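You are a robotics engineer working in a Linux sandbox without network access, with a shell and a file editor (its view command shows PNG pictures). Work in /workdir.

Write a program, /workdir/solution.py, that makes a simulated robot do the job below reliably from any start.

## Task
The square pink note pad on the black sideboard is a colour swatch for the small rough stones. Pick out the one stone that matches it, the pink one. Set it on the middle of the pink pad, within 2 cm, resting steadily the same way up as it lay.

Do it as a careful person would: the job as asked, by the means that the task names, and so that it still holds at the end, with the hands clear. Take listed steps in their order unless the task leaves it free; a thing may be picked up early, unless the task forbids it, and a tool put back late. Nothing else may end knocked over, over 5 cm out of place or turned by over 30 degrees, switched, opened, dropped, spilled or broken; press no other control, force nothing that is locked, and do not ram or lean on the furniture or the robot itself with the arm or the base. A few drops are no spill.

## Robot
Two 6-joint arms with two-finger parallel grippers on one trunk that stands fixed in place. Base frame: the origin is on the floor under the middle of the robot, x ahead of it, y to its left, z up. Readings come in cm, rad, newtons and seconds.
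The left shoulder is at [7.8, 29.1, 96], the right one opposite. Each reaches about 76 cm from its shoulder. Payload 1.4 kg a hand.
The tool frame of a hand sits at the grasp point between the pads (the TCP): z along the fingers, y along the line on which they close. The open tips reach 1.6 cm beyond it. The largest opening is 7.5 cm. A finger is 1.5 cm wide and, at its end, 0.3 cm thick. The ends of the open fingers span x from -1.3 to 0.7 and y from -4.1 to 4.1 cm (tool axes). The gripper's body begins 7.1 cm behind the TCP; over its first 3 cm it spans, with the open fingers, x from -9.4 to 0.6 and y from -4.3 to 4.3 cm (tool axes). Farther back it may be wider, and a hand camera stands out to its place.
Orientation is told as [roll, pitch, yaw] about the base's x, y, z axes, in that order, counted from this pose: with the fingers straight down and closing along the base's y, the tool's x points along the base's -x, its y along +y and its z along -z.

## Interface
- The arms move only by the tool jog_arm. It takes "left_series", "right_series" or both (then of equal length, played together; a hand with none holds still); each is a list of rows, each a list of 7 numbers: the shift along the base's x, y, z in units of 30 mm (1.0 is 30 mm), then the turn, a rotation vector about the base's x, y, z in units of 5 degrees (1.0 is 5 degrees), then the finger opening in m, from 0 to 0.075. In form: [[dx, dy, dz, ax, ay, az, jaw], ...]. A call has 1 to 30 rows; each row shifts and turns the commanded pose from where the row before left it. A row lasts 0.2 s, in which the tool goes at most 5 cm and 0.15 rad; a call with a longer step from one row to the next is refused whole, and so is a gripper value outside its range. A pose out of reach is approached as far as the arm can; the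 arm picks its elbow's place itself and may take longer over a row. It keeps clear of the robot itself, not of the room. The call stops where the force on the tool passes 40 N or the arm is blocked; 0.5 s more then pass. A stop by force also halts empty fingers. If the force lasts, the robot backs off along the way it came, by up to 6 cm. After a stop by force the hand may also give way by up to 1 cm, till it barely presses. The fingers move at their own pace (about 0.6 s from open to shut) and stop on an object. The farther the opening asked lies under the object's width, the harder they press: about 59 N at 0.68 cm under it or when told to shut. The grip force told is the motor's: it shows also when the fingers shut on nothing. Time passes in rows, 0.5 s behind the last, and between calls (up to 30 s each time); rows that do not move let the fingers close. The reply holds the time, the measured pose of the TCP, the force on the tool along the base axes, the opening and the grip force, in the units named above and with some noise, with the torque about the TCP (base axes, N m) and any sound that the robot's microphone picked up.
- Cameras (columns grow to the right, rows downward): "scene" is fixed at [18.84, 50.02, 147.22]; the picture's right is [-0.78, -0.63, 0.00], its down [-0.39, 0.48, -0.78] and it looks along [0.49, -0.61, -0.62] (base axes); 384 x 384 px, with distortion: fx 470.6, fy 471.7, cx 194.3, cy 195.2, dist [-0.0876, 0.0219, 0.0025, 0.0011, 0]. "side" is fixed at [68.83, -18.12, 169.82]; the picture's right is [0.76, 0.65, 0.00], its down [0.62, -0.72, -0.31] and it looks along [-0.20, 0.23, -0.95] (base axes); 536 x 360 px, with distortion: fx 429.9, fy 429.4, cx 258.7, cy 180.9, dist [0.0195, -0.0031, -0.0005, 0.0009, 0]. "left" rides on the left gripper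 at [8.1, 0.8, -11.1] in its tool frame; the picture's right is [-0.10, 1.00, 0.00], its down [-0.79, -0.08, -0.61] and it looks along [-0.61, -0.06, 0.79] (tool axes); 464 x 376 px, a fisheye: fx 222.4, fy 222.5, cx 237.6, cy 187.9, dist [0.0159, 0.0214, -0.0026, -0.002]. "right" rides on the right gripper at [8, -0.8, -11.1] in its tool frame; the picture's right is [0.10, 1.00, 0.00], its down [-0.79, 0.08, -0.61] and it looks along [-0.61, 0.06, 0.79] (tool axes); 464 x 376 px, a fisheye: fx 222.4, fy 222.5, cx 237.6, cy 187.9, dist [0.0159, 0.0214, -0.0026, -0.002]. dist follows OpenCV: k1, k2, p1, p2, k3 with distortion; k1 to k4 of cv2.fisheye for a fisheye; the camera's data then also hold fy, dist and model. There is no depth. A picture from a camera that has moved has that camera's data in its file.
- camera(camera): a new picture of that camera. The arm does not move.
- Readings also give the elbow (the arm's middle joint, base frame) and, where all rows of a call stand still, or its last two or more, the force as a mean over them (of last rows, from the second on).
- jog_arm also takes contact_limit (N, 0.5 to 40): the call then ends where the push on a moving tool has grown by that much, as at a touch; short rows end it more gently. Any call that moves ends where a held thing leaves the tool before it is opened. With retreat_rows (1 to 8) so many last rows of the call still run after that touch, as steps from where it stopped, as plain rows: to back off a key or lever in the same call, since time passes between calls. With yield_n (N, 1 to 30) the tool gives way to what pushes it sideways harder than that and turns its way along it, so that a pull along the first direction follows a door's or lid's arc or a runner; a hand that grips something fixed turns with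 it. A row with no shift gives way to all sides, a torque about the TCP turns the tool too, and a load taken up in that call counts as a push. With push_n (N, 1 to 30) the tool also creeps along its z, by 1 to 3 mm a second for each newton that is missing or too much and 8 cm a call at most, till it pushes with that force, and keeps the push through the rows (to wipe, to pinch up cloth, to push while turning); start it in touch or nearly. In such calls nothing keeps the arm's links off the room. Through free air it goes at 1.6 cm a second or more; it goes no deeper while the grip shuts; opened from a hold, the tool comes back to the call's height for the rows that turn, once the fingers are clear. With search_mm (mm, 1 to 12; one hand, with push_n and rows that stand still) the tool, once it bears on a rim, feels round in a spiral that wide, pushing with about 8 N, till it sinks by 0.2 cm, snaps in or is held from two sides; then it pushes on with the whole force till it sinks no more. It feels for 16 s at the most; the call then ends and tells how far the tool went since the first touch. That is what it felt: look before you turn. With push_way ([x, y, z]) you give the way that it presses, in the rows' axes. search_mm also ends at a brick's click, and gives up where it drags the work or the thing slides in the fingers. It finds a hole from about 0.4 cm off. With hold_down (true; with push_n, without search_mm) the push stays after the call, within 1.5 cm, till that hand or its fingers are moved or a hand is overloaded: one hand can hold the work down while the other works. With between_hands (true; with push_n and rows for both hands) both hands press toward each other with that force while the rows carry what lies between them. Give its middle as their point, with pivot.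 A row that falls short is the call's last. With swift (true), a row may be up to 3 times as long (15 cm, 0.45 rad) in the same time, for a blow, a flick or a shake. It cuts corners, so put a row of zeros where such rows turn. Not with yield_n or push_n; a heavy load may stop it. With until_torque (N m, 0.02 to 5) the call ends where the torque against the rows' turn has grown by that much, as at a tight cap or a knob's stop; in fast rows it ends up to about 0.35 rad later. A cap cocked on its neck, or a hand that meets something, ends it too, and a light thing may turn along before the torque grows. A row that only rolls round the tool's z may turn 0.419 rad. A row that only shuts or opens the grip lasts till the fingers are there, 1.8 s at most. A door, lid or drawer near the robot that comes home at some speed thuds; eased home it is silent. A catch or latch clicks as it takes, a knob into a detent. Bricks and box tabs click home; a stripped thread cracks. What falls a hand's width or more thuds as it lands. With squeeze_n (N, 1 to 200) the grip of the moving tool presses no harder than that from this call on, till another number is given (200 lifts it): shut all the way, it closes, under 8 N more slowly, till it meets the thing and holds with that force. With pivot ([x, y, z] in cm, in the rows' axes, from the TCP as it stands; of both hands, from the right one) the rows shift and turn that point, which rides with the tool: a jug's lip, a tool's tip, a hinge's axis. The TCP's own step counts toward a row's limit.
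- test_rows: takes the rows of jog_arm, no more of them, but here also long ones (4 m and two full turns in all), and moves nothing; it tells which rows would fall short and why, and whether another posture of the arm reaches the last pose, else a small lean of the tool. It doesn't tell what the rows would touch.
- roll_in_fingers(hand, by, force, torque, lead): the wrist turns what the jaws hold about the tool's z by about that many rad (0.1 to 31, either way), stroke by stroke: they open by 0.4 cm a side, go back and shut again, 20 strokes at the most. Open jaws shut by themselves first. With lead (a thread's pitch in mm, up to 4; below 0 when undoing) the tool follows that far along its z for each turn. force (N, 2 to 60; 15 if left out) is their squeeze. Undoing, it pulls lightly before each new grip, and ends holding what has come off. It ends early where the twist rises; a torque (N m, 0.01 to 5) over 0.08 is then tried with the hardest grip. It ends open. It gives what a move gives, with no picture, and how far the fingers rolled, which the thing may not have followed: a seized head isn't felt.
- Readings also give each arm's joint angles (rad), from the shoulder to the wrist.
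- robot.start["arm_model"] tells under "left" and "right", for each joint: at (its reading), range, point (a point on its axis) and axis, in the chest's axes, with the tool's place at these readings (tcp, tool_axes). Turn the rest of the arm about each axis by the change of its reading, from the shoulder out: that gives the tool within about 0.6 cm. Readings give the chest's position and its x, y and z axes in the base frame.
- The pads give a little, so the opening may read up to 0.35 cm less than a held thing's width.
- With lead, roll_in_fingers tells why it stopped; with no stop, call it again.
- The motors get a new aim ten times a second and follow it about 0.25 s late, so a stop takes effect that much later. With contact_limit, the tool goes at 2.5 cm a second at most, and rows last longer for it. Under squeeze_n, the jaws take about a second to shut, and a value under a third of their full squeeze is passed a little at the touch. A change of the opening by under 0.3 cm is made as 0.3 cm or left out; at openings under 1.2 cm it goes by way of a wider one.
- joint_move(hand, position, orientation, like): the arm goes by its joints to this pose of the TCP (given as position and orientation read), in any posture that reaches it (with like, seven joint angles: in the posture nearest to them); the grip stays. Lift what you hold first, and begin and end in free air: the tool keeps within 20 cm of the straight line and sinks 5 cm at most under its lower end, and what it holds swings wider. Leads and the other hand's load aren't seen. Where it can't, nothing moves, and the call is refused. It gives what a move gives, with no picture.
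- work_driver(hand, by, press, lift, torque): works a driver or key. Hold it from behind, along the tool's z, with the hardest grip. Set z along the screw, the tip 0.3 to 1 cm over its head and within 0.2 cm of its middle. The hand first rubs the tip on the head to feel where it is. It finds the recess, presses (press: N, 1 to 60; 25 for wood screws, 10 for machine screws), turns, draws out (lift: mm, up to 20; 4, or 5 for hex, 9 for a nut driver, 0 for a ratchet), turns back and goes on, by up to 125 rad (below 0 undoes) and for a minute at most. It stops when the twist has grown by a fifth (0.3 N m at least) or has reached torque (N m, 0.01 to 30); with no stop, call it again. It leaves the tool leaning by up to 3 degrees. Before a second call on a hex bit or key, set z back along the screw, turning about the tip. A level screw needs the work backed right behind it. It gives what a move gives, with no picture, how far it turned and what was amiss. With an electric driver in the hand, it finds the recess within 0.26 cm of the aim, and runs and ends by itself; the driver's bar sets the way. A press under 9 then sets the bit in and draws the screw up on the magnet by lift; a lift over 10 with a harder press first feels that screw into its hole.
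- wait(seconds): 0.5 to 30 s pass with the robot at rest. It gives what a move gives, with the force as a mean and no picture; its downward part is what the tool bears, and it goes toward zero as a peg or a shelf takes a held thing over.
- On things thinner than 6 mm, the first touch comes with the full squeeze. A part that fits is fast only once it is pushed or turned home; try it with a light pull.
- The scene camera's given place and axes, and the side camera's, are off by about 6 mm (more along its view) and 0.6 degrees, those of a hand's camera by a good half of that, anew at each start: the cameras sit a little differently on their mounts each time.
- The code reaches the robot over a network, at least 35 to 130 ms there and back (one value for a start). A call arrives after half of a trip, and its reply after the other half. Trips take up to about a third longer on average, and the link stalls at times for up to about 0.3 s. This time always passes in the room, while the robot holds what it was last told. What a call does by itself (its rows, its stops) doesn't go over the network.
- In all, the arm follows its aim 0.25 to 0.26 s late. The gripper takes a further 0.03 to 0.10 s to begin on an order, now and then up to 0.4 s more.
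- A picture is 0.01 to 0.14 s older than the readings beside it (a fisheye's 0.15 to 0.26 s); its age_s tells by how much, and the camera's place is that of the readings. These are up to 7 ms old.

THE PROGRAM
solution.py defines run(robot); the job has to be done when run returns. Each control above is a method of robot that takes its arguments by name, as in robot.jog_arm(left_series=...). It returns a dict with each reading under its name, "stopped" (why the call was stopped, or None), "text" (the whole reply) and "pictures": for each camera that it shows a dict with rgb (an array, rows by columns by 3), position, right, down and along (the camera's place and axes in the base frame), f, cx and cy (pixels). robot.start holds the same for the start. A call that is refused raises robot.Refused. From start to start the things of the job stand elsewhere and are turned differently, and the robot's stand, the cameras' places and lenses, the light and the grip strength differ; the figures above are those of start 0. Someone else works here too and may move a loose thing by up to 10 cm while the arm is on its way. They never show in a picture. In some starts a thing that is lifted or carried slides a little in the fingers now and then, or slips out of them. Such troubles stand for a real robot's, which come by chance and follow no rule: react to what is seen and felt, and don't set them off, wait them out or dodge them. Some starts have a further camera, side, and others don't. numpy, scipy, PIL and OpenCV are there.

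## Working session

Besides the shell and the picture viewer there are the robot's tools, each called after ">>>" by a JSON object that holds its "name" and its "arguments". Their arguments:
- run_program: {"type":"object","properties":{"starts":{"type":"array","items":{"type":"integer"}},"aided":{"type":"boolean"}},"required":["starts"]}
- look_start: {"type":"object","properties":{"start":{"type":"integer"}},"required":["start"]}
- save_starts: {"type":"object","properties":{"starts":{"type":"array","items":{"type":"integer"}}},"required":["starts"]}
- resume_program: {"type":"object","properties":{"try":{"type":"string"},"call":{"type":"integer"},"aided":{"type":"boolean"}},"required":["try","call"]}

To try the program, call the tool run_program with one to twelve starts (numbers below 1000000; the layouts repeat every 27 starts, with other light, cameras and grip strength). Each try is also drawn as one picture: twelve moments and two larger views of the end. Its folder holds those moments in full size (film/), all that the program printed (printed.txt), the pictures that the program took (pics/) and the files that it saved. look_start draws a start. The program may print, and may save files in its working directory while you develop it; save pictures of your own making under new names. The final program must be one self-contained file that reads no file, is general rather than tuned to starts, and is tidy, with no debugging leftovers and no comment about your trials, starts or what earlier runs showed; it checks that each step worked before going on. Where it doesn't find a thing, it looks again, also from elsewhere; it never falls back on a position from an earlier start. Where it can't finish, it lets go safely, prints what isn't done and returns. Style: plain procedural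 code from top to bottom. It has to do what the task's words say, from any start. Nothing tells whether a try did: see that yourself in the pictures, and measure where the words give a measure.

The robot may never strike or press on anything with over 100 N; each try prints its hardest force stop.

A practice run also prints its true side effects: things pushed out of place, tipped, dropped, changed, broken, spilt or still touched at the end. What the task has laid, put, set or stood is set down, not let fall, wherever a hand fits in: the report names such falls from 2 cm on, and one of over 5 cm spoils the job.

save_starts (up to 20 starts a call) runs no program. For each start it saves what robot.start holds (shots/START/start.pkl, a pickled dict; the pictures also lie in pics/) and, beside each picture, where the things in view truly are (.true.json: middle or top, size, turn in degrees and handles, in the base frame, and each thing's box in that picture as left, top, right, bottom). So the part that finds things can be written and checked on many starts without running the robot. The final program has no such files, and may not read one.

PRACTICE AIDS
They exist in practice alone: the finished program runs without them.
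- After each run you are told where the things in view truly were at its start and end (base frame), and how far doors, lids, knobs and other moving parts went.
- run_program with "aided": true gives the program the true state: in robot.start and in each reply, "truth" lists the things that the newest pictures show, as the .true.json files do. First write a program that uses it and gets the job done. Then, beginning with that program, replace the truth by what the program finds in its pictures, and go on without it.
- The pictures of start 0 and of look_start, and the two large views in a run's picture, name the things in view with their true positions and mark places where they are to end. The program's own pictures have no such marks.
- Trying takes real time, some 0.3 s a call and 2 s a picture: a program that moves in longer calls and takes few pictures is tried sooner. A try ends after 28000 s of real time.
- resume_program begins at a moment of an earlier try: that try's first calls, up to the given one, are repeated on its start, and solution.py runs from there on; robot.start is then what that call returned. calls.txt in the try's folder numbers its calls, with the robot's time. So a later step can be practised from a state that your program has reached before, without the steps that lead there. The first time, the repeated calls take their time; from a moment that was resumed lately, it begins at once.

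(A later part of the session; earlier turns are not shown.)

View /workdir/tmp_137a.png

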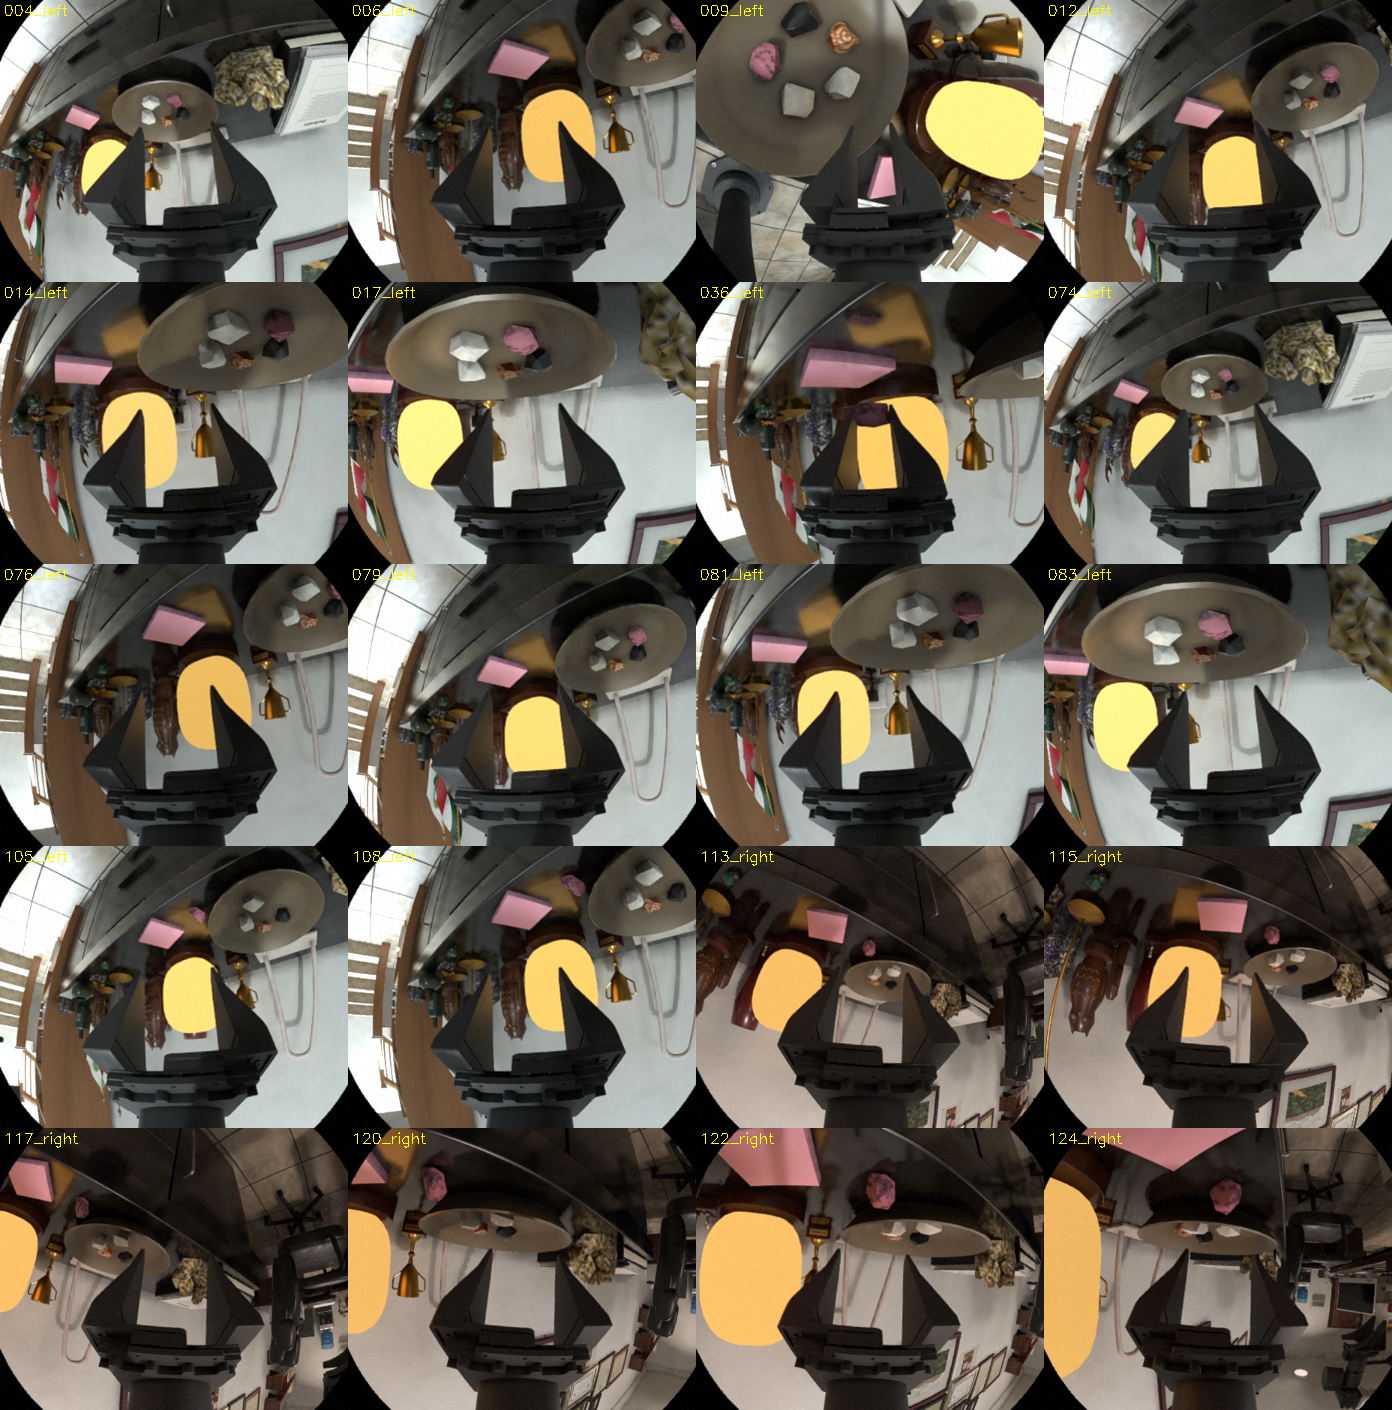

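View /workdir/tmp_137b.png

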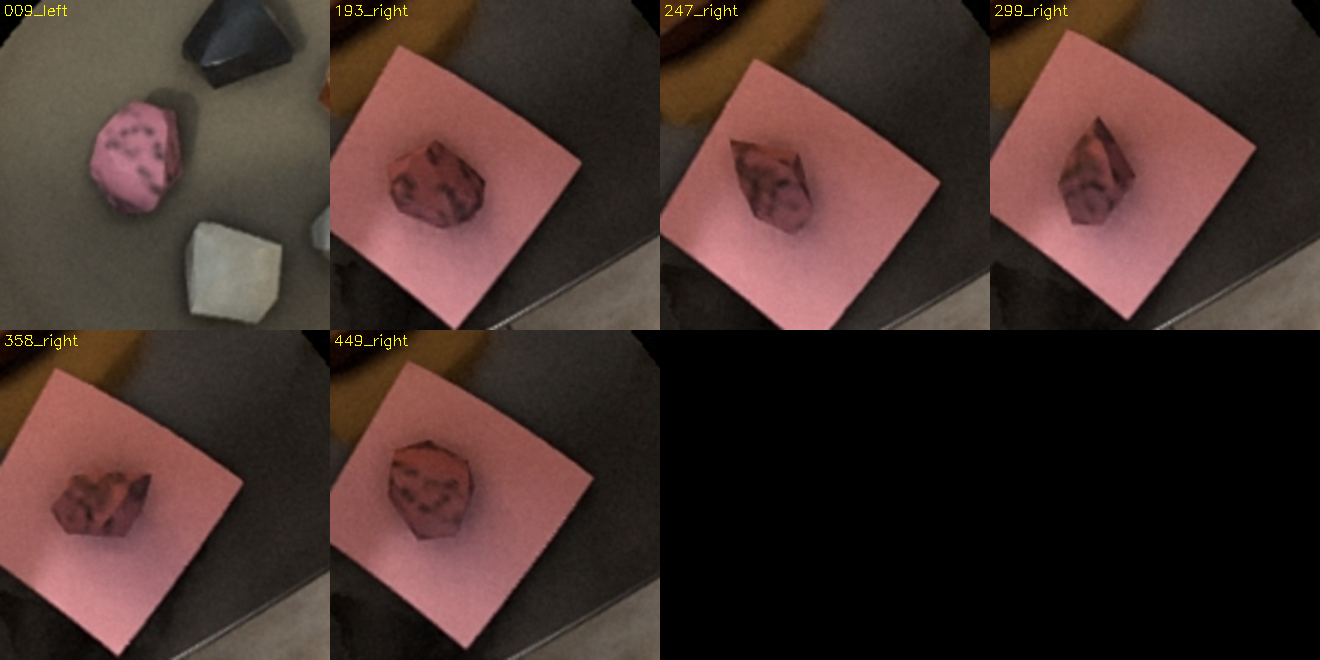

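View /workdir/tmp_144a.png

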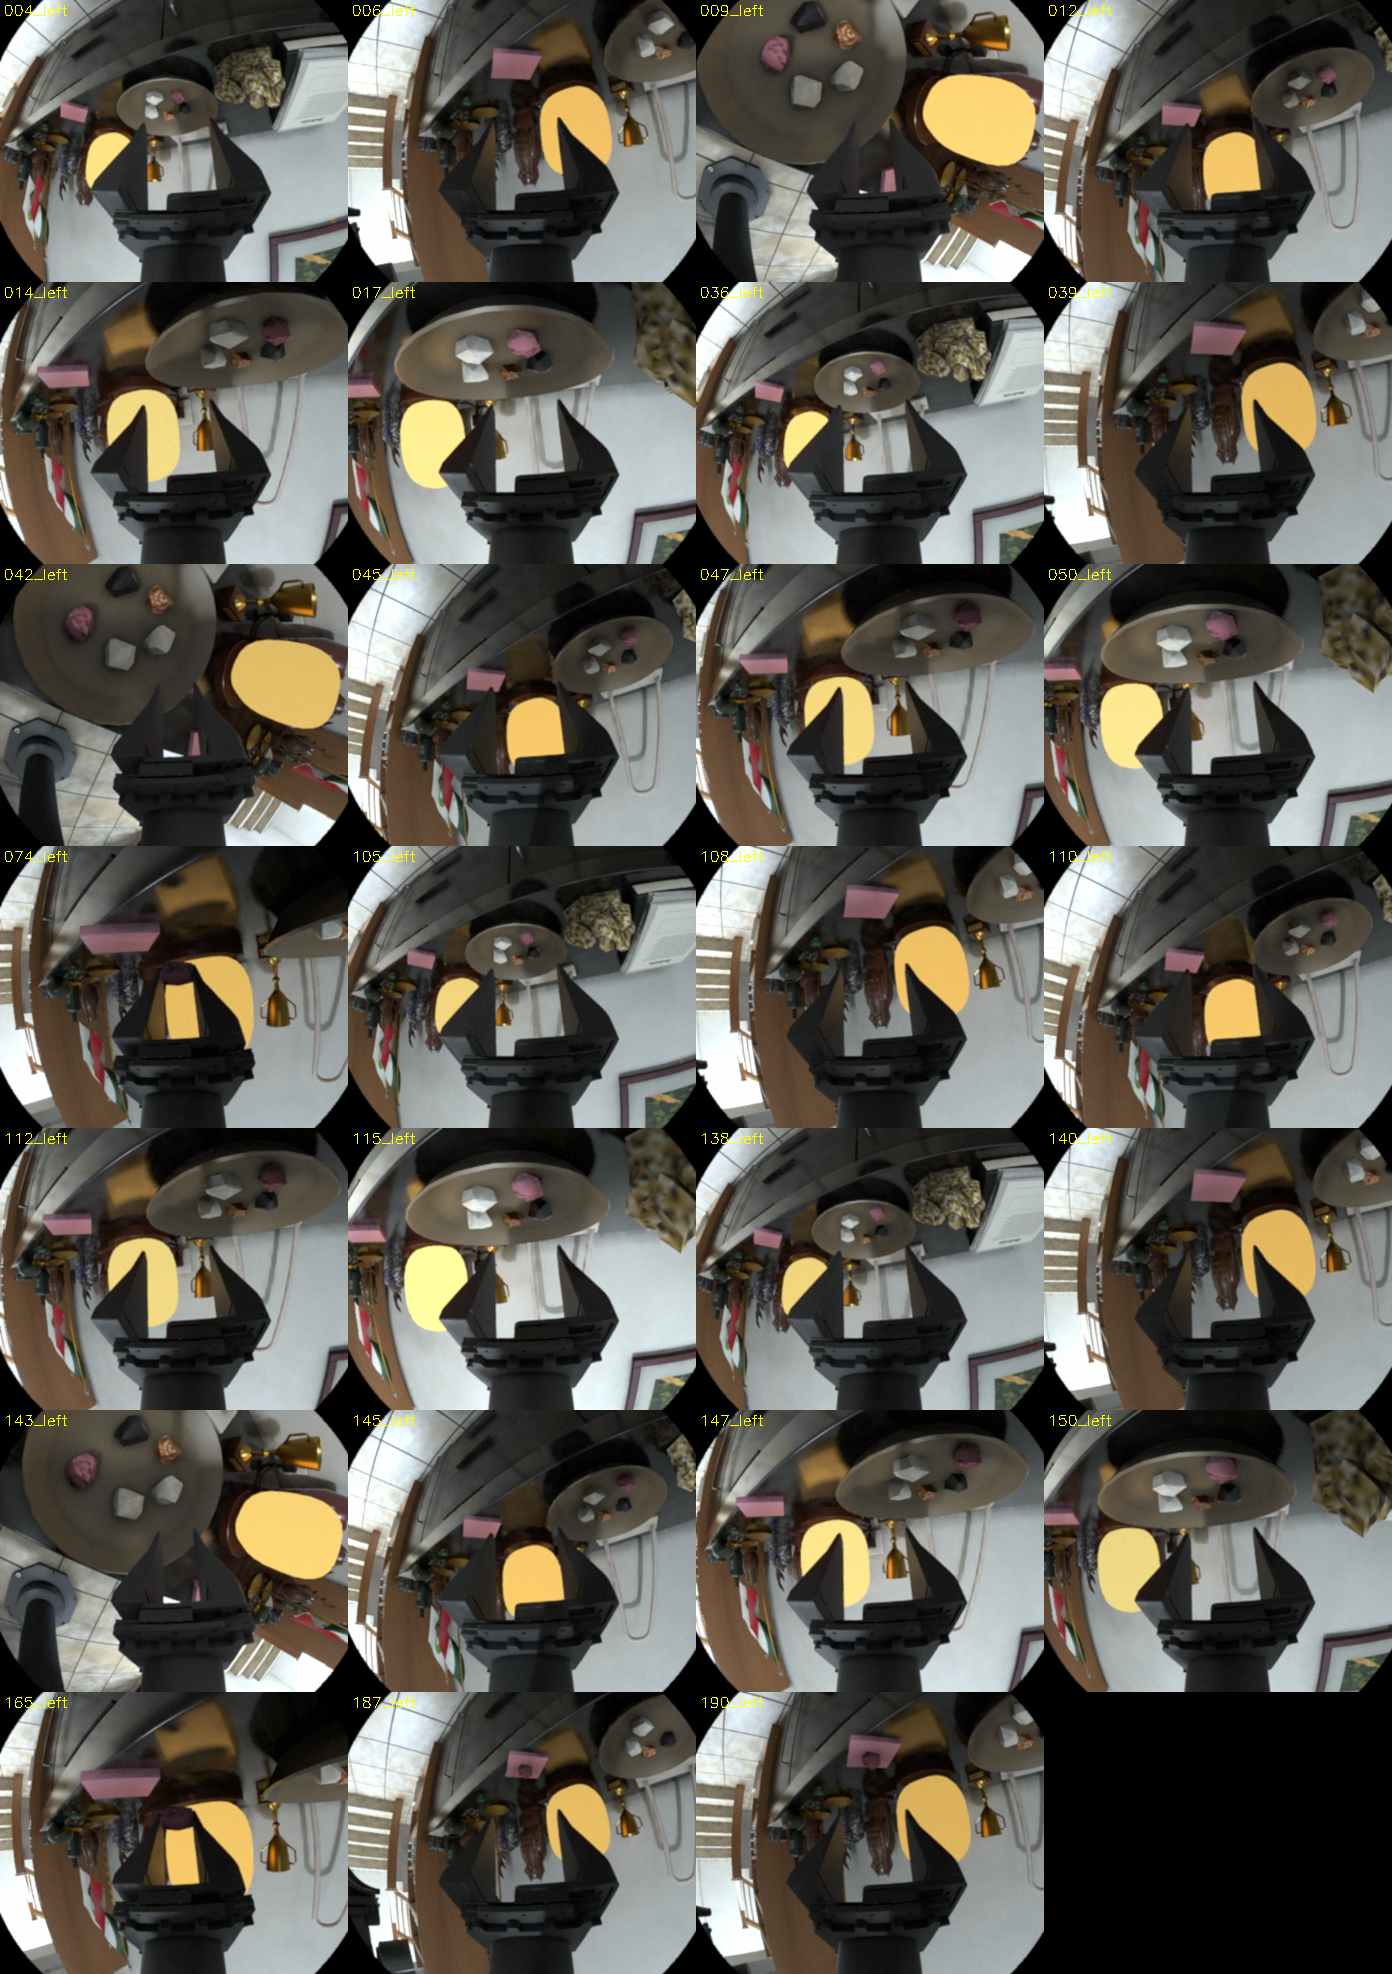

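View /workdir/tmp_144b.png

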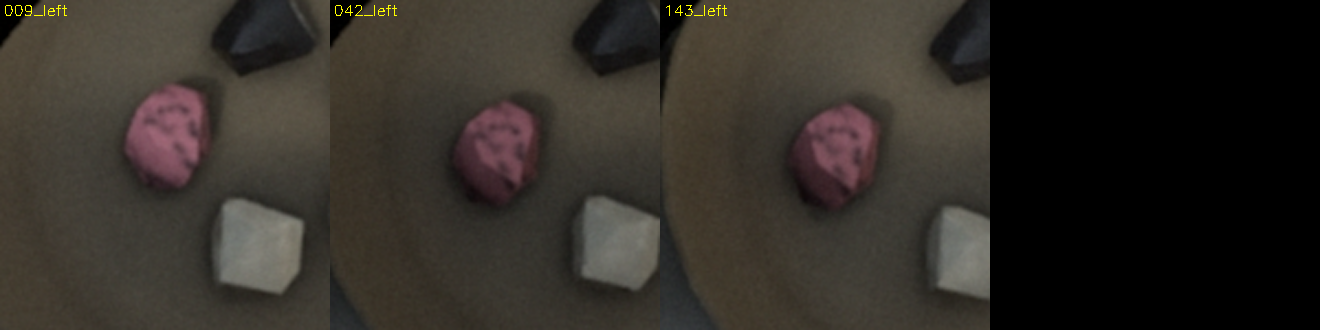

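```bash
cd /workdir && sed -n 28,75p runs/046_start137/calls.txt | tr '\n' ';'; echo; echo; sed -n 14,135p runs/046_start144/calls.txt | tr '\n' ';'; echo; cat runs/046_start137/pics/036_left.json; ls; cat build.sh; ls src
```

```text
28 56.9 s camera;29 59.2 s jog_arm;30 60.8 s jog_arm;31 62.5 s jog_arm;32 64.3 s jog_arm;33 65.6 s jog_arm;34 67.0 s jog_arm;35 73.0 s jog_arm;36 74.7 s jog_arm;37 76.1 s jog_arm;38 77.5 s jog_arm;39 78.8 s jog_arm;40 80.2 s jog_arm;41 81.5 s jog_arm;42 82.9 s jog_arm;43 84.2 s jog_arm;44 85.6 s jog_arm;45 87.0 s jog_arm;46 88.3 s jog_arm;47 89.7 s jog_arm;48 91.0 s jog_arm;49 92.4 s jog_arm;50 93.7 s jog_arm;51 95.1 s jog_arm;52 96.3 s jog_arm;53 98.4 s jog_arm;54 100.4 s jog_arm;55 101.8 s jog_arm;56 103.2 s jog_arm;57 106.1 s jog_arm;58 106.2 s camera;59 110.2 s jog_arm;60 110.3 s camera;61 112.5 s jog_arm;62 112.5 s camera;63 115.4 s jog_arm;64 115.5 s camera;65 118.3 s jog_arm;66 118.4 s camera;67 121.3 s jog_arm;68 122.7 s jog_arm;69 124.0 s jog_arm;70 125.4 s jog_arm;71 126.8 s jog_arm;72 128.1 s jog_arm;73 129.5 s jog_arm;74 130.8 s jog_arm;75 132.2 s jog_arm;

14 33.8 s jog_arm;15 35.2 s jog_arm;16 36.6 s jog_arm;17 37.9 s jog_arm;18 39.3 s jog_arm;19 40.6 s jog_arm;20 42.0 s jog_arm;21 43.4 s jog_arm;22 44.5 s jog_arm;23 47.5 s jog_arm;24 49.6 s jog_arm;25 51.7 s jog_arm;26 53.7 s jog_arm;27 56.5 s jog_arm;28 56.5 s camera;29 60.9 s jog_arm;30 61.0 s camera;31 67.9 s jog_arm;32 68.0 s camera;33 75.8 s jog_arm;34 75.9 s camera;35 78.8 s jog_arm;36 78.8 s camera;37 81.7 s jog_arm;38 81.8 s camera;39 84.7 s jog_arm;40 86.1 s jog_arm;41 87.4 s jog_arm;42 88.8 s jog_arm;43 90.2 s jog_arm;44 91.5 s jog_arm;45 92.9 s jog_arm;46 94.2 s jog_arm;47 95.6 s jog_arm;48 97.0 s jog_arm;49 98.3 s jog_arm;50 99.7 s jog_arm;51 101.0 s jog_arm;52 102.2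 s jog_arm;53 105.2 s jog_arm;54 107.0 s jog_arm;55 108.3 s jog_arm;56 113.0 s jog_arm;57 113.0 s camera;58 116.5 s jog_arm;59 118.1 s jog_arm;60 119.5 s jog_arm;61 121.0 s jog_arm;62 122.4 s jog_arm;63 128.9 s jog_arm;64 130.7 s jog_arm;65 132.1 s jog_arm;66 133.4 s jog_arm;67 134.8 s jog_arm;68 136.1 s jog_arm;69 137.5 s jog_arm;70 138.9 s jog_arm;71 140.2 s jog_arm;72 141.6 s jog_arm;73 142.9 s jog_arm;74 144.3 s jog_arm;75 145.7 s jog_arm;76 147.0 s jog_arm;77 148.4 s jog_arm;78 149.7 s jog_arm;79 150.9 s jog_arm;80 153.1 s jog_arm;81 155.0 s jog_arm;82 158.0 s jog_arm;83 158.1 s camera;84 162.9 s jog_arm;85 162.9 s camera;86 165.7 s jog_arm;87 165.8 s camera;88 168.8 s jog_arm;89 168.9 s camera;90 172.4 s jog_arm;91 172.5 s camera;92 175.6 s jog_arm;93 177.0 s jog_arm;94 178.3 s jog_arm;95 179.7 s jog_arm;96 181.1 s jog_arm;97 182.4 s jog_arm;98 183.8 s jog_arm;99 185.2 s jog_arm;100 186.5 s jog_arm;101 187.9 s jog_arm;102 189.2 s jog_arm;103 190.6 s jog_arm;104 191.9 s jog_arm;105 193.1 s jog_arm;106 195.9 s jog_arm;107 198.8 s jog_arm;108 201.0 s jog_arm;109 203.0 s jog_arm;110 205.7 s jog_arm;111 205.8 s camera;112 210.7 s jog_arm;113 210.7 s camera;114 218.1 s jog_arm;115 218.1 s camera;116 226.2 s jog_arm;117 226.3 s camera;118 229.4 s jog_arm;119 229.5 s camera;120 233.3 s jog_arm;121 233.4 s camera;122 236.7 s jog_arm;123 238.1 s jog_arm;124 239.4 s jog_arm;125 240.8 s jog_arm;126 242.1 s jog_arm;127 243.5 s jog_arm;128 244.9 s jog_arm;129 246.3 s jog_arm;130 247.4 s jog_arm;131 250.2 s jog_arm;132 252.0 s jog_arm;133 253.3 s jog_arm;134 258.2 s jog_arm;135 258.2 s camera;
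{"position": [51.61, -1.78, 88.73], "right": [0.6235, 0.7784, 0.0729], "down": [-0.0785, -0.0304, 0.9965], "along": [0.7778, -0.6271, 0.0422], "f": 222.4, "cx": 237.6, "cy": 187.9, "fy": 222.5, "dist": [0.0159, 0.0214, -0.0026, -0.002], "model": "fisheye", "age_s": 0.204}__pycache__
an.py
an2.py
an3.py
an4.py
an5.py
an6.py
an7.py
ba.py
bh.py
build.sh
cam.py
colstat.py
core.py
crops.py
e10.py
e2.py
e3.py
e4.py
e5.py
e6.py
e7.py
e8.py
e9.py
ed.py
est_test.py
ev.py
exp2_base.py
exp_base.py
faces.pkl
final.py
grid.py
ik.py
jj.py
kin.py
lagfit.py
lost.py
m128.py
m128b.py
mont.py
ov.py
pics
pk.py
play.py
play2.py
play3.py
play4.py
play5.py
probe.py
pv.py
pv2.py
pz.py
reach27.py
ref.py
refc.py
replay.py
runs
shots
show.py
sl.py
slide.py
solution.py
src
src_v10
src_v2
src_v3
src_v4
src_v5
src_v6
src_v7
src_v8
src_v9
start0
t_b.py
t_det.py
t_f.py
t_f2.py
t_f3.py
t_f4.py
t_face.py
t_first.py
t_g2.py
t_gc.py
t_grip.py
t_held.py
t_ik.py
t_init.py
t_lag.py
t_land.py
t_ncc.py
t_op.py
t_r2.py
t_r3.py
t_r4.py
t_r5.py
t_r6.py
t_r7.py
t_r8.py
t_r9.py
t_ring.py
t_settle.py
t_sh2.py
t_short.py
t_skid.py
t_spin.py
t_st.py
t_tumble.py
t_v.py
t_var.py
t_yaw.py
tmp_137a.png
tmp_137b.png
tmp_144a.png
tmp_144b.png
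tmp_m.png
tools_truth.py
v
v3_dev.py
why.py
x1.py
x_drop.py
x_force.py
x_move.py
x_roll.py
x_top.py
zoom.py
cat src/[a-y]_*.py > final.py
if [ "$1" = final ]; then cp final.py solution.py; else cat final.py $1 src/z_dev.py > solution.py; fi
python -m py_compile solution.py
a_head.py
b_geom.py
c_see.py
d_est.py
e_move.py
f_job.py
z_dev.py
```

View /workdir/runs/046_start144/film.png

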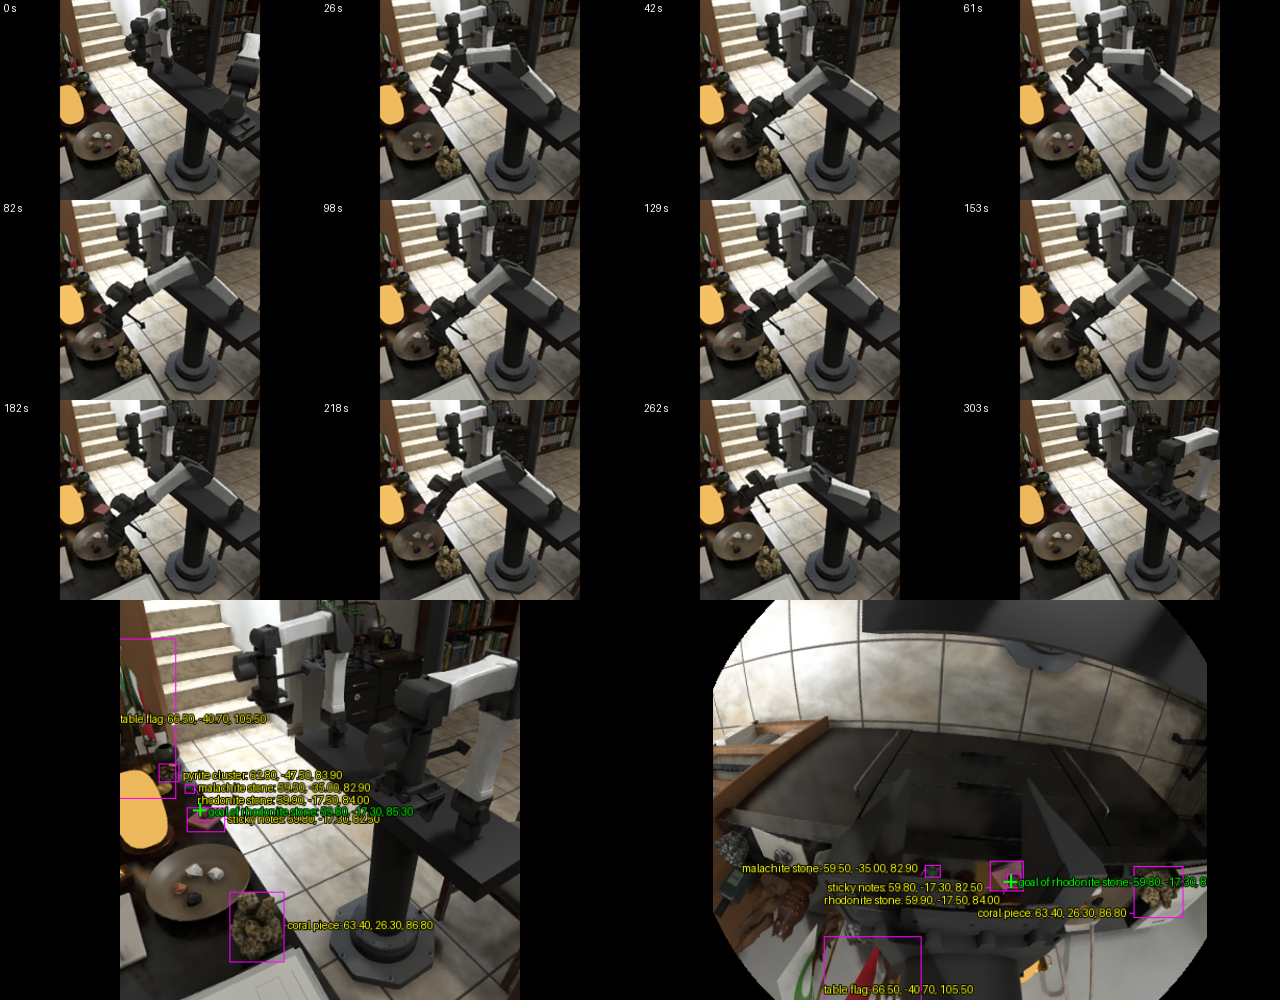

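```bash
cd /workdir && for v in 6 7 8 9; do echo v$v $(grep -c "above + 1:" src_v$v/e_move.py); done; diff src_v9/e_move.py src_v10/e_move.py; diff src_v9/f_job.py src_v10/f_job.py; cat src/z_dev.py; cat replay.py | head -60
```

```text
v6 0
v7 0
v8 1
v9 1
33c33,34
<             if spot(rig, view, name):
---
>             sought = not (sight and on_pad(rig, where(rig, name)))  # from low down, pink on pink can deceive
>             if spot(rig, view, name, sought=sought):
35c36
<             else:
---
>             elif sought:
96,97c97,98
<     if on_pad(rig, stone):
<         tilt, opening = PAD_TILT, WIDE_OPEN
---
>     if on_pad(rig, stone):  # with no neighbours about, the fingers can reach well round it
>         tilt, back, opening = PAD_TILT, SKID, 2 * stone_radius(rig) + 3.5 * FINGER_ROOM
99a101
>         back = GRIP_BACK if stray or rig.failures else GRIP_BACK + SKID  # too far back, it is squeezed out
103d104
<     back = GRIP_BACK if stray or rig.failures else GRIP_BACK + SKID  # a grip too far back squeezes the stone out
113c114,115
<         if not holds(rig, hand) or rig.grip.width < LEAST_GRIP * min(width, 2 * stone_radius(rig)):
---
>         least = LEAST_GRIP - 0.1 * rig.failures  # a stone that stands on its edge gives no wider grip
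>         if not holds(rig, hand) or rig.grip.width < least * min(width, 2 * stone_radius(rig)):
121c123
<     """The tool's pose that sets the stone on the pad a quarter turn over, if this hand reaches it."""
---
>     """The tool's pose that sets the stone on the pad with its next turn, if this hand reaches it."""
124c126,127
<     axes = tool_axes(heading - OVER_YAW * np.sign(arm.base[1]), OVER_TILT)
---
>     yaw, tilt = TURNS[rig.turns % len(TURNS)]
>     axes = tool_axes(heading - yaw * np.sign(arm.base[1]), tilt)
126c129
<     short = max(0, ELBOW_SLACK - posture(arm, as_read(rig, hand, (place, axes))).slack)
---
>     short = max(HOLD_BACK if rig.stalls else 0, ELBOW_SLACK - posture(arm, as_read(rig, hand, (place, axes))).slack)
144a148,159
> def set_down(rig, hand):
>     """Lowers the stone at the pad, with a turn if another face than at first is up. Tells whether it rests."""
>     turned = turned_landing(rig, hand) if rig.upset and not rig.grip.stray and rig.stalls < 3 else None
>     if rig.upset and not turned and off_middle(rig, where(rig, "stone")) < NEAR_ENOUGH:
>         raise RuntimeError("the hand has no room to turn the stone back over")
>     rests = touch_down(rig, hand, turned or landing(rig, hand)) < 1.6
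>     if turned and holds(rig, hand):
>         rig.turns += rests
>         rig.stalls += not rests
>     return rests and holds(rig, hand)
> 
> 
162,164c177
<             turned = turned_landing(rig, hand) if rig.upset and not rig.grip.stray else None
<             early = touch_down(rig, hand, turned or landing(rig, hand))
<             return early < 1.6 and holds(rig, hand)
---
>             return set_down(rig, hand)

import pickle, time, traceback
np.set_printoptions(precision=2, suppress=True, linewidth=200)
LOG = []
_run = run
class Tap:
    def __init__(s, robot): s._r = robot; s.start = robot.start; s.Refused = robot.Refused; s.T = {}
    def __getattr__(s, n):
        def f(**k):
            r = getattr(s._r, n)(**k)
            import sys
            fr = sys._getframe(1); st = []
            while fr and fr.f_code.co_name != 'run': st.append(fr.f_code.co_name); fr = fr.f_back
            LOG.append(dict(call=n, args=k, reply=r, stack='/'.join(st[::-1]), value=dict(RIG[0].value) if RIG else None, latest=dict(RIG[0].latest) if RIG else None, command=dict(RIG[0].command)))
            return r
        return f
RIG = []
_new = new_rig
def new_rig(robot):
    RIG[:] = [_new(robot)]; return RIG[0]
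_note = note_sight
def note_sight(rig, name, sight, sought):
    m, k = rig.misfit, rig.latest.get(name); ok = _note(rig, name, sight, sought)
    LOG.append(dict(call='note', name=name, key=rig.latest[name], dm=rig.misfit - m, value=dict(rig.value), camera=sight.view.camera + ('' if ok else ' DROP')))
    if k and k != rig.latest[name]: print('MOVED', name, where(rig, name) - rig.value[k][:3], 't', rig.reading['clock'], end='; ')
    return ok
_mark = markings
def markings(picture, camera, stone):
    LOG.append(dict(call='note', name='face', picture=picture, camera=camera, stone=stone.copy()))
    t = [t for t in RIG[0].reading.get("truth", []) if t["name"] == "rhodonite stone"]
    if t and RIG[0].upset: print('T%d' % t[0]['tilt'], end=' ')
    return _mark(picture, camera, stone)
def _say(fn, fmt):
    g = globals()[fn]
    def f(*a, **k):
        r = g(*a, **k); t = fmt(r, *a, **k)
        if t: print(t, end='; ')
        return r
    globals()[fn] = f
_say('touch_down', lambda r, rig, hand, pose, *a: '%s down %.1f' % (hand[0], r))
_say('yaw_homewards', lambda r, rig, hand: 'yaw %.0f' % r)
_say('pick', lambda r, rig, hand: '' if r else 'NO GRIP')
_say('deliver', lambda r, rig, hand: '' if r else 'UNDELIVERED ' + ('held' if holds(rig, hand) else 'LOST'))
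_say('turned_landing', lambda r, rig, hand: ('OVER' if r[1][2, 0] > 0 else 'spin') if r else 'no turn')
_say('likeness', lambda r, a, b: 'like %.2f' % r)
_say('search', lambda r, rig, hand, name: 'SEARCHED ' + name)
_say('pink_in_fingers', lambda r, view: '' if r else 'NOT PINK')
_say('survey', lambda r, rig, hand: '%s off %.1f\n' % (hand[0], off_middle(rig, where(rig, 'stone'))))
def run(robot):
    try: _run(Tap(robot))
    except Exception: traceback.print_exc(); print(traceback.format_exc()[-600:])
    pickle.dump((robot.start, LOG), open('log.pkl', 'wb'))
# replays the logged pictures through the current estimator; prints est-ref of TCP-stone at each pick
import sys,pickle,glob,os
import an
from an import *
from refc import calib
G=an.__dict__
def reference(d,S,L,h):
    f=f'runs/{d}/ref_{h}.pkl'
    if not os.path.exists(f): pickle.dump(calib(S,L,h),open(f,'wb'))
    return pickle.load(open(f,'rb'))[0]
def replay(d,show=False):
    S,L=load(d);rig=new_rig(SimpleNamespace(start=S));out=[]
    for name in ("pad","stone"):
        any(spot(rig,take_view(rig,c,S['pictures'][c]),name) for c in rig.fixed_cameras)
    E=[(n,e,dict(T),rd) for n,e,T,rd in tr(S,L)];seen=dict(rig.latest)
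    for i,(n,e,T,rd) in enumerate(E):
        if e['call']=='note':
            if e['name']!='face': seen[e['name']]=e['key']
            continue
        if e['call']=='jog_arm':
            h='left' if 'left_series' in e['args'] else 'right'
            for name in ('pad','stone'):
                if e['latest'][name]!=seen[name]:
                    seen[name]=e['latest'][name]
                    if name=='pad': new_place(rig,'pad',rig.value[rig.latest['pad']].copy(),spread=.5)
                    else:
                        g=e['value'][seen[name]]-e['value'][e['latest']['pad']][:3]+where(rig,'pad')
                        new_place(rig,'stone',g,0.3 if rd[h+'_gripper_width']>1.2 else .6)
            rig.reading=rd;rig.jaw[h]=100*e['args'][h+'_series'][-1][6]
            nxt=next((x for x in E[i+1:] if x[1]['call']!='note'),None)
            if nxt and nxt[1]['stack'].endswith('pick/set_jaw/jog'):
                out.append(dict(h=h,n=n,pose=read_pose(rig,h),touch=last,k=len(rig.sights),keys=list(rig.prior),latest=dict(rig.latest),T=T,w=nxt[3][h+'_gripper_width']))
            last=read_pose(rig,h)
            continue
        cam=e['args']['camera'];view=take_view(rig,cam,e['reply']['pictures'][cam])
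        notes=[]
        for x in E[i+1:]:
            if x[1]['call']!='note': break
            if x[1]['name']!='face': notes.append(x[1]['name'])
        for j,name in enumerate(notes):
            sought=len(notes)==1 or ((name=='pad')==('survey' in e['stack'] and E[i-1][1]['call']=='jog_arm' and sum('survey' in x[1].get('stack','') and x[1]['call']=='camera' and x[1]['args']['camera']==cam for x in E[max(0,i-5):i])>0))
            m=rig.misfit;ok=spot(rig,view,name,np.inf if 'search' in e['stack'] else 14,sought)
            if ok: rig.sights[-1].T=T
            if show: print(n,name,ok,'%.1f'%(rig.misfit-m),rig.value[rig.latest[name]])
        if len(out)>=5: break
    for s in rig.sights: s.view.picture=None
    rig.robot=rig.reading=None
    pickle.dump((rig,out),open(f'runs/{d}/sights.pkl','wb'))

if __name__=='__main__':
    from multiprocessing import Pool
    Pool(2).map(replay,[f[5:] for a in sys.argv[1:] for f in sorted(glob.glob('runs/'+a))],1)
```

```bash
cd /workdir && ls runs | cut -c1-3 | sort | uniq -c | tail -25 | tr '\n' ' '; for d in runs/03[0-9]_* runs/04[0-6]_*; do echo $d $(wc -l < $d/calls.txt) $(ls $d/pics/*.png | wc -l) $(wc -l < $d/printed.txt); done | awk '{printf "%s %s %s %s | ", $1,$2,$3,$4; if (NR%4==0) print ""}'
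```

```text
      3 022       3 023       3 024       8 025       6 026       8 027      12 028       6 029      10 030       8 031       3 032      10 033      12 034      12 035      12 036       6 037       6 038       6 039       1 040       1 041       1 042       1 043       6 044       8 045      12 046 runs/030_start71 103 0 4 | runs/030_start72 76 0 3 | runs/030_start73 97 0 4 | runs/030_start74 94 0 3 | 
runs/030_start75 80 0 3 | runs/030_start78 115 0 5 | runs/030_start82 91 0 3 | runs/030_start83 90 0 42 | 
runs/030_start85 365 0 18 | runs/030_start86 335 0 17 | runs/031_start28 133 0 5 | runs/031_start31 124 0 6 | 
runs/031_start32 78 0 4 | runs/031_start38 148 0 6 | runs/031_start41 126 0 5 | runs/031_start42 79 0 4 | 
runs/031_start45 85 0 4 | runs/031_start59 80 0 4 | runs/032_start83 183 54 7 | runs/032_start85 390 75 13 | 
runs/032_start86 275 46 8 | runs/033_start54 43 17 2 | runs/033_start56 135 27 5 | runs/033_start57 326 97 13 | 
runs/033_start60 181 38 7 | runs/033_start62 111 27 5 | runs/033_start70 88 22 4 | runs/033_start74 148 31 6 | 
runs/033_start77 59 22 2 | runs/033_start80 135 29 5 | runs/033_start91 142 33 6 | runs/034_start100 159 34 6 | 
runs/034_start101 45 13 2 | runs/034_start102 52 13 2 | runs/034_start103 53 13 2 | runs/034_start104 52 13 2 | 
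runs/034_start105 50 13 2 | runs/034_start106 51 13 2 | runs/034_start107 53 13 2 | runs/034_start108 56 13 2 | 
runs/034_start109 47 13 2 | runs/034_start110 55 13 2 | runs/034_start111 47 13 2 | runs/035_start112 76 19 3 | 
runs/035_start113 56 13 2 | runs/035_start114 52 13 2 | runs/035_start115 48 13 2 | runs/035_start116 53 13 2 | 
runs/035_start117 46 13 2 | runs/035_start118 60 13 2 | runs/035_start119 53 13 2 | runs/035_start120 60 13 2 | 
runs/035_start121 52 13 2 | runs/035_start122 77 19 3 | runs/035_start123 48 13 2 | runs/036_start124 52 13 0 | 
runs/036_start125 89 19 0 | runs/036_start126 47 13 0 | runs/036_start127 79 19 0 | runs/036_start128 595 101 1 | 
runs/036_start129 51 13 0 | runs/036_start130 51 13 0 | runs/036_start131 84 19 0 | runs/036_start132 59 13 0 | 
runs/036_start133 49 13 0 | runs/036_start134 51 13 0 | runs/036_start135 54 13 0 | runs/037_start101 208 41 8 | 
runs/037_start103 526 100 17 | runs/037_start104 234 43 8 | runs/037_start105 309 56 10 | runs/037_start106 243 43 8 | 
runs/037_start107 331 62 12 | runs/038_start101 224 42 8 | runs/038_start103 379 73 13 | runs/038_start106 218 43 8 | 
runs/038_start107 263 49 9 | runs/038_start108 152 29 6 | runs/038_start109 440 69 12 | runs/039_start106 141 29 6 | 
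runs/039_start107 210 41 8 | runs/039_start110 293 56 10 | runs/039_start111 476 94 17 | runs/039_start113 1593 216 34 | 
runs/039_start114 244 44 8 | runs/040_start113 214 5 9 | runs/041_start111 340 19 37 | runs/042_start111 299 12 10 | 
runs/043_start111 462 25 24 | runs/044_start113 192 36 7 | runs/044_start123 218 43 8 | runs/044_start126 286 59 10 | 
runs/044_start59 137 28 6 | runs/044_start85 1049 195 34 | runs/044_start86 420 75 13 | runs/045_start115 636 110 18 | 
runs/045_start116 366 76 14 | runs/045_start117 179 36 7 | runs/045_start118 288 55 10 | runs/045_start126 315 62 11 | 
runs/045_start32 390 64 11 | runs/045_start5 742 129 21 | runs/045_start85 660 116 19 | runs/046_start136 48 13 0 | 
runs/046_start137 401 67 0 | runs/046_start138 46 13 0 | runs/046_start139 46 13 0 | runs/046_start140 54 13 0 | 
runs/046_start141 58 13 0 | runs/046_start142 49 13 0 | runs/046_start143 50 13 0 | runs/046_start144 159 31 0 | 
runs/046_start145 60 13 0 | runs/046_start146 54 13 0 | runs/046_start147 54 13 0 | ls: cannot access 'runs/030_start71/pics/*.png': No such file or directory
ls: cannot access 'runs/030_start72/pics/*.png': No such file or directory
ls: cannot access 'runs/030_start73/pics/*.png': No such file or directory
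ls: cannot access 'runs/030_start74/pics/*.png': No such file or directory
ls: cannot access 'runs/030_start75/pics/*.png': No such file or directory
ls: cannot access 'runs/030_start78/pics/*.png': No such file or directory
ls: cannot access 'runs/030_start82/pics/*.png': No such file or directory
ls: cannot access 'runs/030_start83/pics/*.png': No such file or directory
ls: cannot access 'runs/030_start85/pics/*.png': No such file or directory
ls: cannot access 'runs/030_start86/pics/*.png': No such file or directory
ls: cannot access 'runs/031_start28/pics/*.png': No such file or directory
ls: cannot access 'runs/031_start31/pics/*.png': No such file or directory
ls: cannot access 'runs/031_start32/pics/*.png': No such file or directory
ls: cannot access 'runs/031_start38/pics/*.png': No such file or directory
ls: cannot access 'runs/031_start41/pics/*.png': No such file or directory
ls: cannot access 'runs/031_start42/pics/*.png': No such file or directory
ls: cannot access 'runs/031_start45/pics/*.png': No such file or directory
ls: cannot access 'runs/031_start59/pics/*.png': No such file or directory
```

```bash
cd /workdir && cp solution.py solution_v10_final.py && cat > x_stop.py <<'EOF'

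ROUNDS = 2
EOF
sh build.sh x_stop.py && cat an.py | head -40; df -h . | tail -1
```

```text
import sys,pickle
exec(open('final.py').read())
np.set_printoptions(precision=1,suppress=True,linewidth=200,floatmode='fixed')
def load(d):
    import glob
    return pickle.load(open(glob.glob(f'runs/{d}/log.pkl')[0],'rb'))
def tr(S,L):
    T={t['name']:t for t in S.get('truth',[])};rd=S;n=0
    for e in L:
        if e['call']!='note':
            n+=1
            for t in e['reply'].get('truth',[]): T[t['name']]=t
            if 'left_position' in e['reply']: rd=e['reply']
        yield n,e,T,rd
def tpose(S,rd,h,value):
    rig=SimpleNamespace(reading=rd,arms={h:arm_shape(S,h)},value=value);return true_pose(rig,h)
if __name__=='__main__':
    S,L=load(sys.argv[1]);kinds=sys.argv[2];lo,hi=(map(int,sys.argv[3:5]) if len(sys.argv)>3 else(0,999))
    for n,e,T,rd in tr(S,L):
        if not lo<=n<=hi: continue
        st=T.get('rhodonite stone',dict(centre=[0,0,0],yaw=0,tilt=0));pd=T.get('sticky notes',dict(centre=[0,0,0]))
        if e['call']=='note' and 'n' in kinds and e['name']!='face':
            v=e['value'][e['key']];X=np.array(st['centre'] if e['name']=='stone' else np.add(pd['centre'],[0,0,.5]))
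            print(n,'  ',e['camera'],e['key'],'dm %.1f'%e['dm'],'err',v[:3]-X,v[4:],'dq',np.degrees(e['value'][(e['camera'] if e['camera'] in HANDS else 'left')+' joints']))
        if e['call']=='jog_arm' and 'j' in kinds:
            h='left' if 'left_series' in e['args'] else 'right';p,R=tpose(S,rd,h,e['value'])
            print(n,h[0],e['stack'].replace('do_job/','').replace('/jog','').replace('/move',''),p,'t%.0f'%np.degrees(np.arccos(-R[2,2])),'w',rd[h+'_gripper_width'],'lag',e['command'][h][0]-rd[h+'_position'],'st',st['centre'],st['tilt'],(rd['stopped'] or '')[:60],'SHORT' if 'out of reach' in rd['text'] else '')
        if e['call']=='camera' and 'c' in kinds: print(n,'camera',e['args']['camera'],e['stack'])
/dev/vda        252G  7.2G   75G   9% /
```

>>> {"name": "run_program", "arguments": {"starts": [137,144], "aided": true}}

```text
start 137: the program ran to its end; ended at 138 s after 69 calls; force stops 0; side effects: rhodonite tipped; picture: runs/047_start137/film.png
truly, at the start (base frame, cm): rhodonite stone middle [66.4, 11.1, 83.5], turned -144.0 degrees; sticky notes middle [61.9, -13.7, 82.5], turned -160.0 degrees; malachite stone middle [59.5, -35.0, 82.9], turned -90.0 degrees; coral piece middle [63.4, 26.3, 86.8], turned -90.0 degrees; quartz stone middle [64.7, 6.1, 83.5], turned -72.0 degrees
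truly, at the end (base frame, cm): rhodonite stone middle [60.5, -2.1, 83.2], turned -109.0 degrees; sticky notes middle [61.9, -13.7, 82.5], turned -160.0 degrees; malachite stone middle [59.5, -35.0, 82.9], turned -90.0 degrees; coral piece middle [63.4, 26.3, 86.8], turned -90.0 degrees; table flag middle [66.5, -40.7, 105.5], turned 40.0 degrees; pyrite cluster middle [62.8, -47.5, 83.9], turned -90.0 degrees
truly, parts that move: salt lamp switch turns from 0 (shut) to 50 (open) degrees: 50 at the start, 50 to 50 on the way, 50 at the end; black sideboard top drawer slides from 0 (shut) to 280 (open) mm: 0 at the start, 0 to 0 on the way, 0 at the end
l off 25.1
; l down -0.2; UNDELIVERED LOST; l off 16.8
; T0 like 0.87; l down 0.6; UNDELIVERED LOST; l off 12.0
; Not done: the pink stone is not set on the pad as asked; the stone lies 12.0 cm from the pad's middle, and maybe not the way up that it lay

start 144: the program ran to its end; ended at 102 s after 55 calls; force stops 0; side effects: none; picture: runs/047_start144/film.png
truly, at the start (base frame, cm): rhodonite stone middle [66.4, 11.1, 83.5], turned -144.0 degrees; sticky notes middle [59.8, -17.3, 82.5], turned -148.0 degrees; malachite stone middle [59.5, -35.0, 82.9], turned -90.0 degrees; coral piece middle [63.4, 26.3, 86.8], turned -90.0 degrees
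truly, at the end (base frame, cm): rhodonite stone middle [59.7, -17.3, 84.0], turned -180.0 degrees; sticky notes middle [59.8, -17.3, 82.5], turned -148.0 degrees; malachite stone middle [59.5, -35.0, 82.9], turned -90.0 degrees; coral piece middle [63.4, 26.3, 86.8], turned -90.0 degrees; table flag middle [66.5, -40.7, 105.5], turned 40.0 degrees; pyrite cluster middle [62.8, -47.5, 83.9], turned -90.0 degrees
truly, parts that move: salt lamp switch turns from 0 (shut) to 50 (open) degrees: 50 at the start, 50 to 50 on the way, 50 at the end; black sideboard top drawer slides from 0 (shut) to 280 (open) mm: 0 at the start, 0 to 0 on the way, 0 at the end
l off 29.0
; l down 0.1; l down 0.1; l off 0.2
;
```

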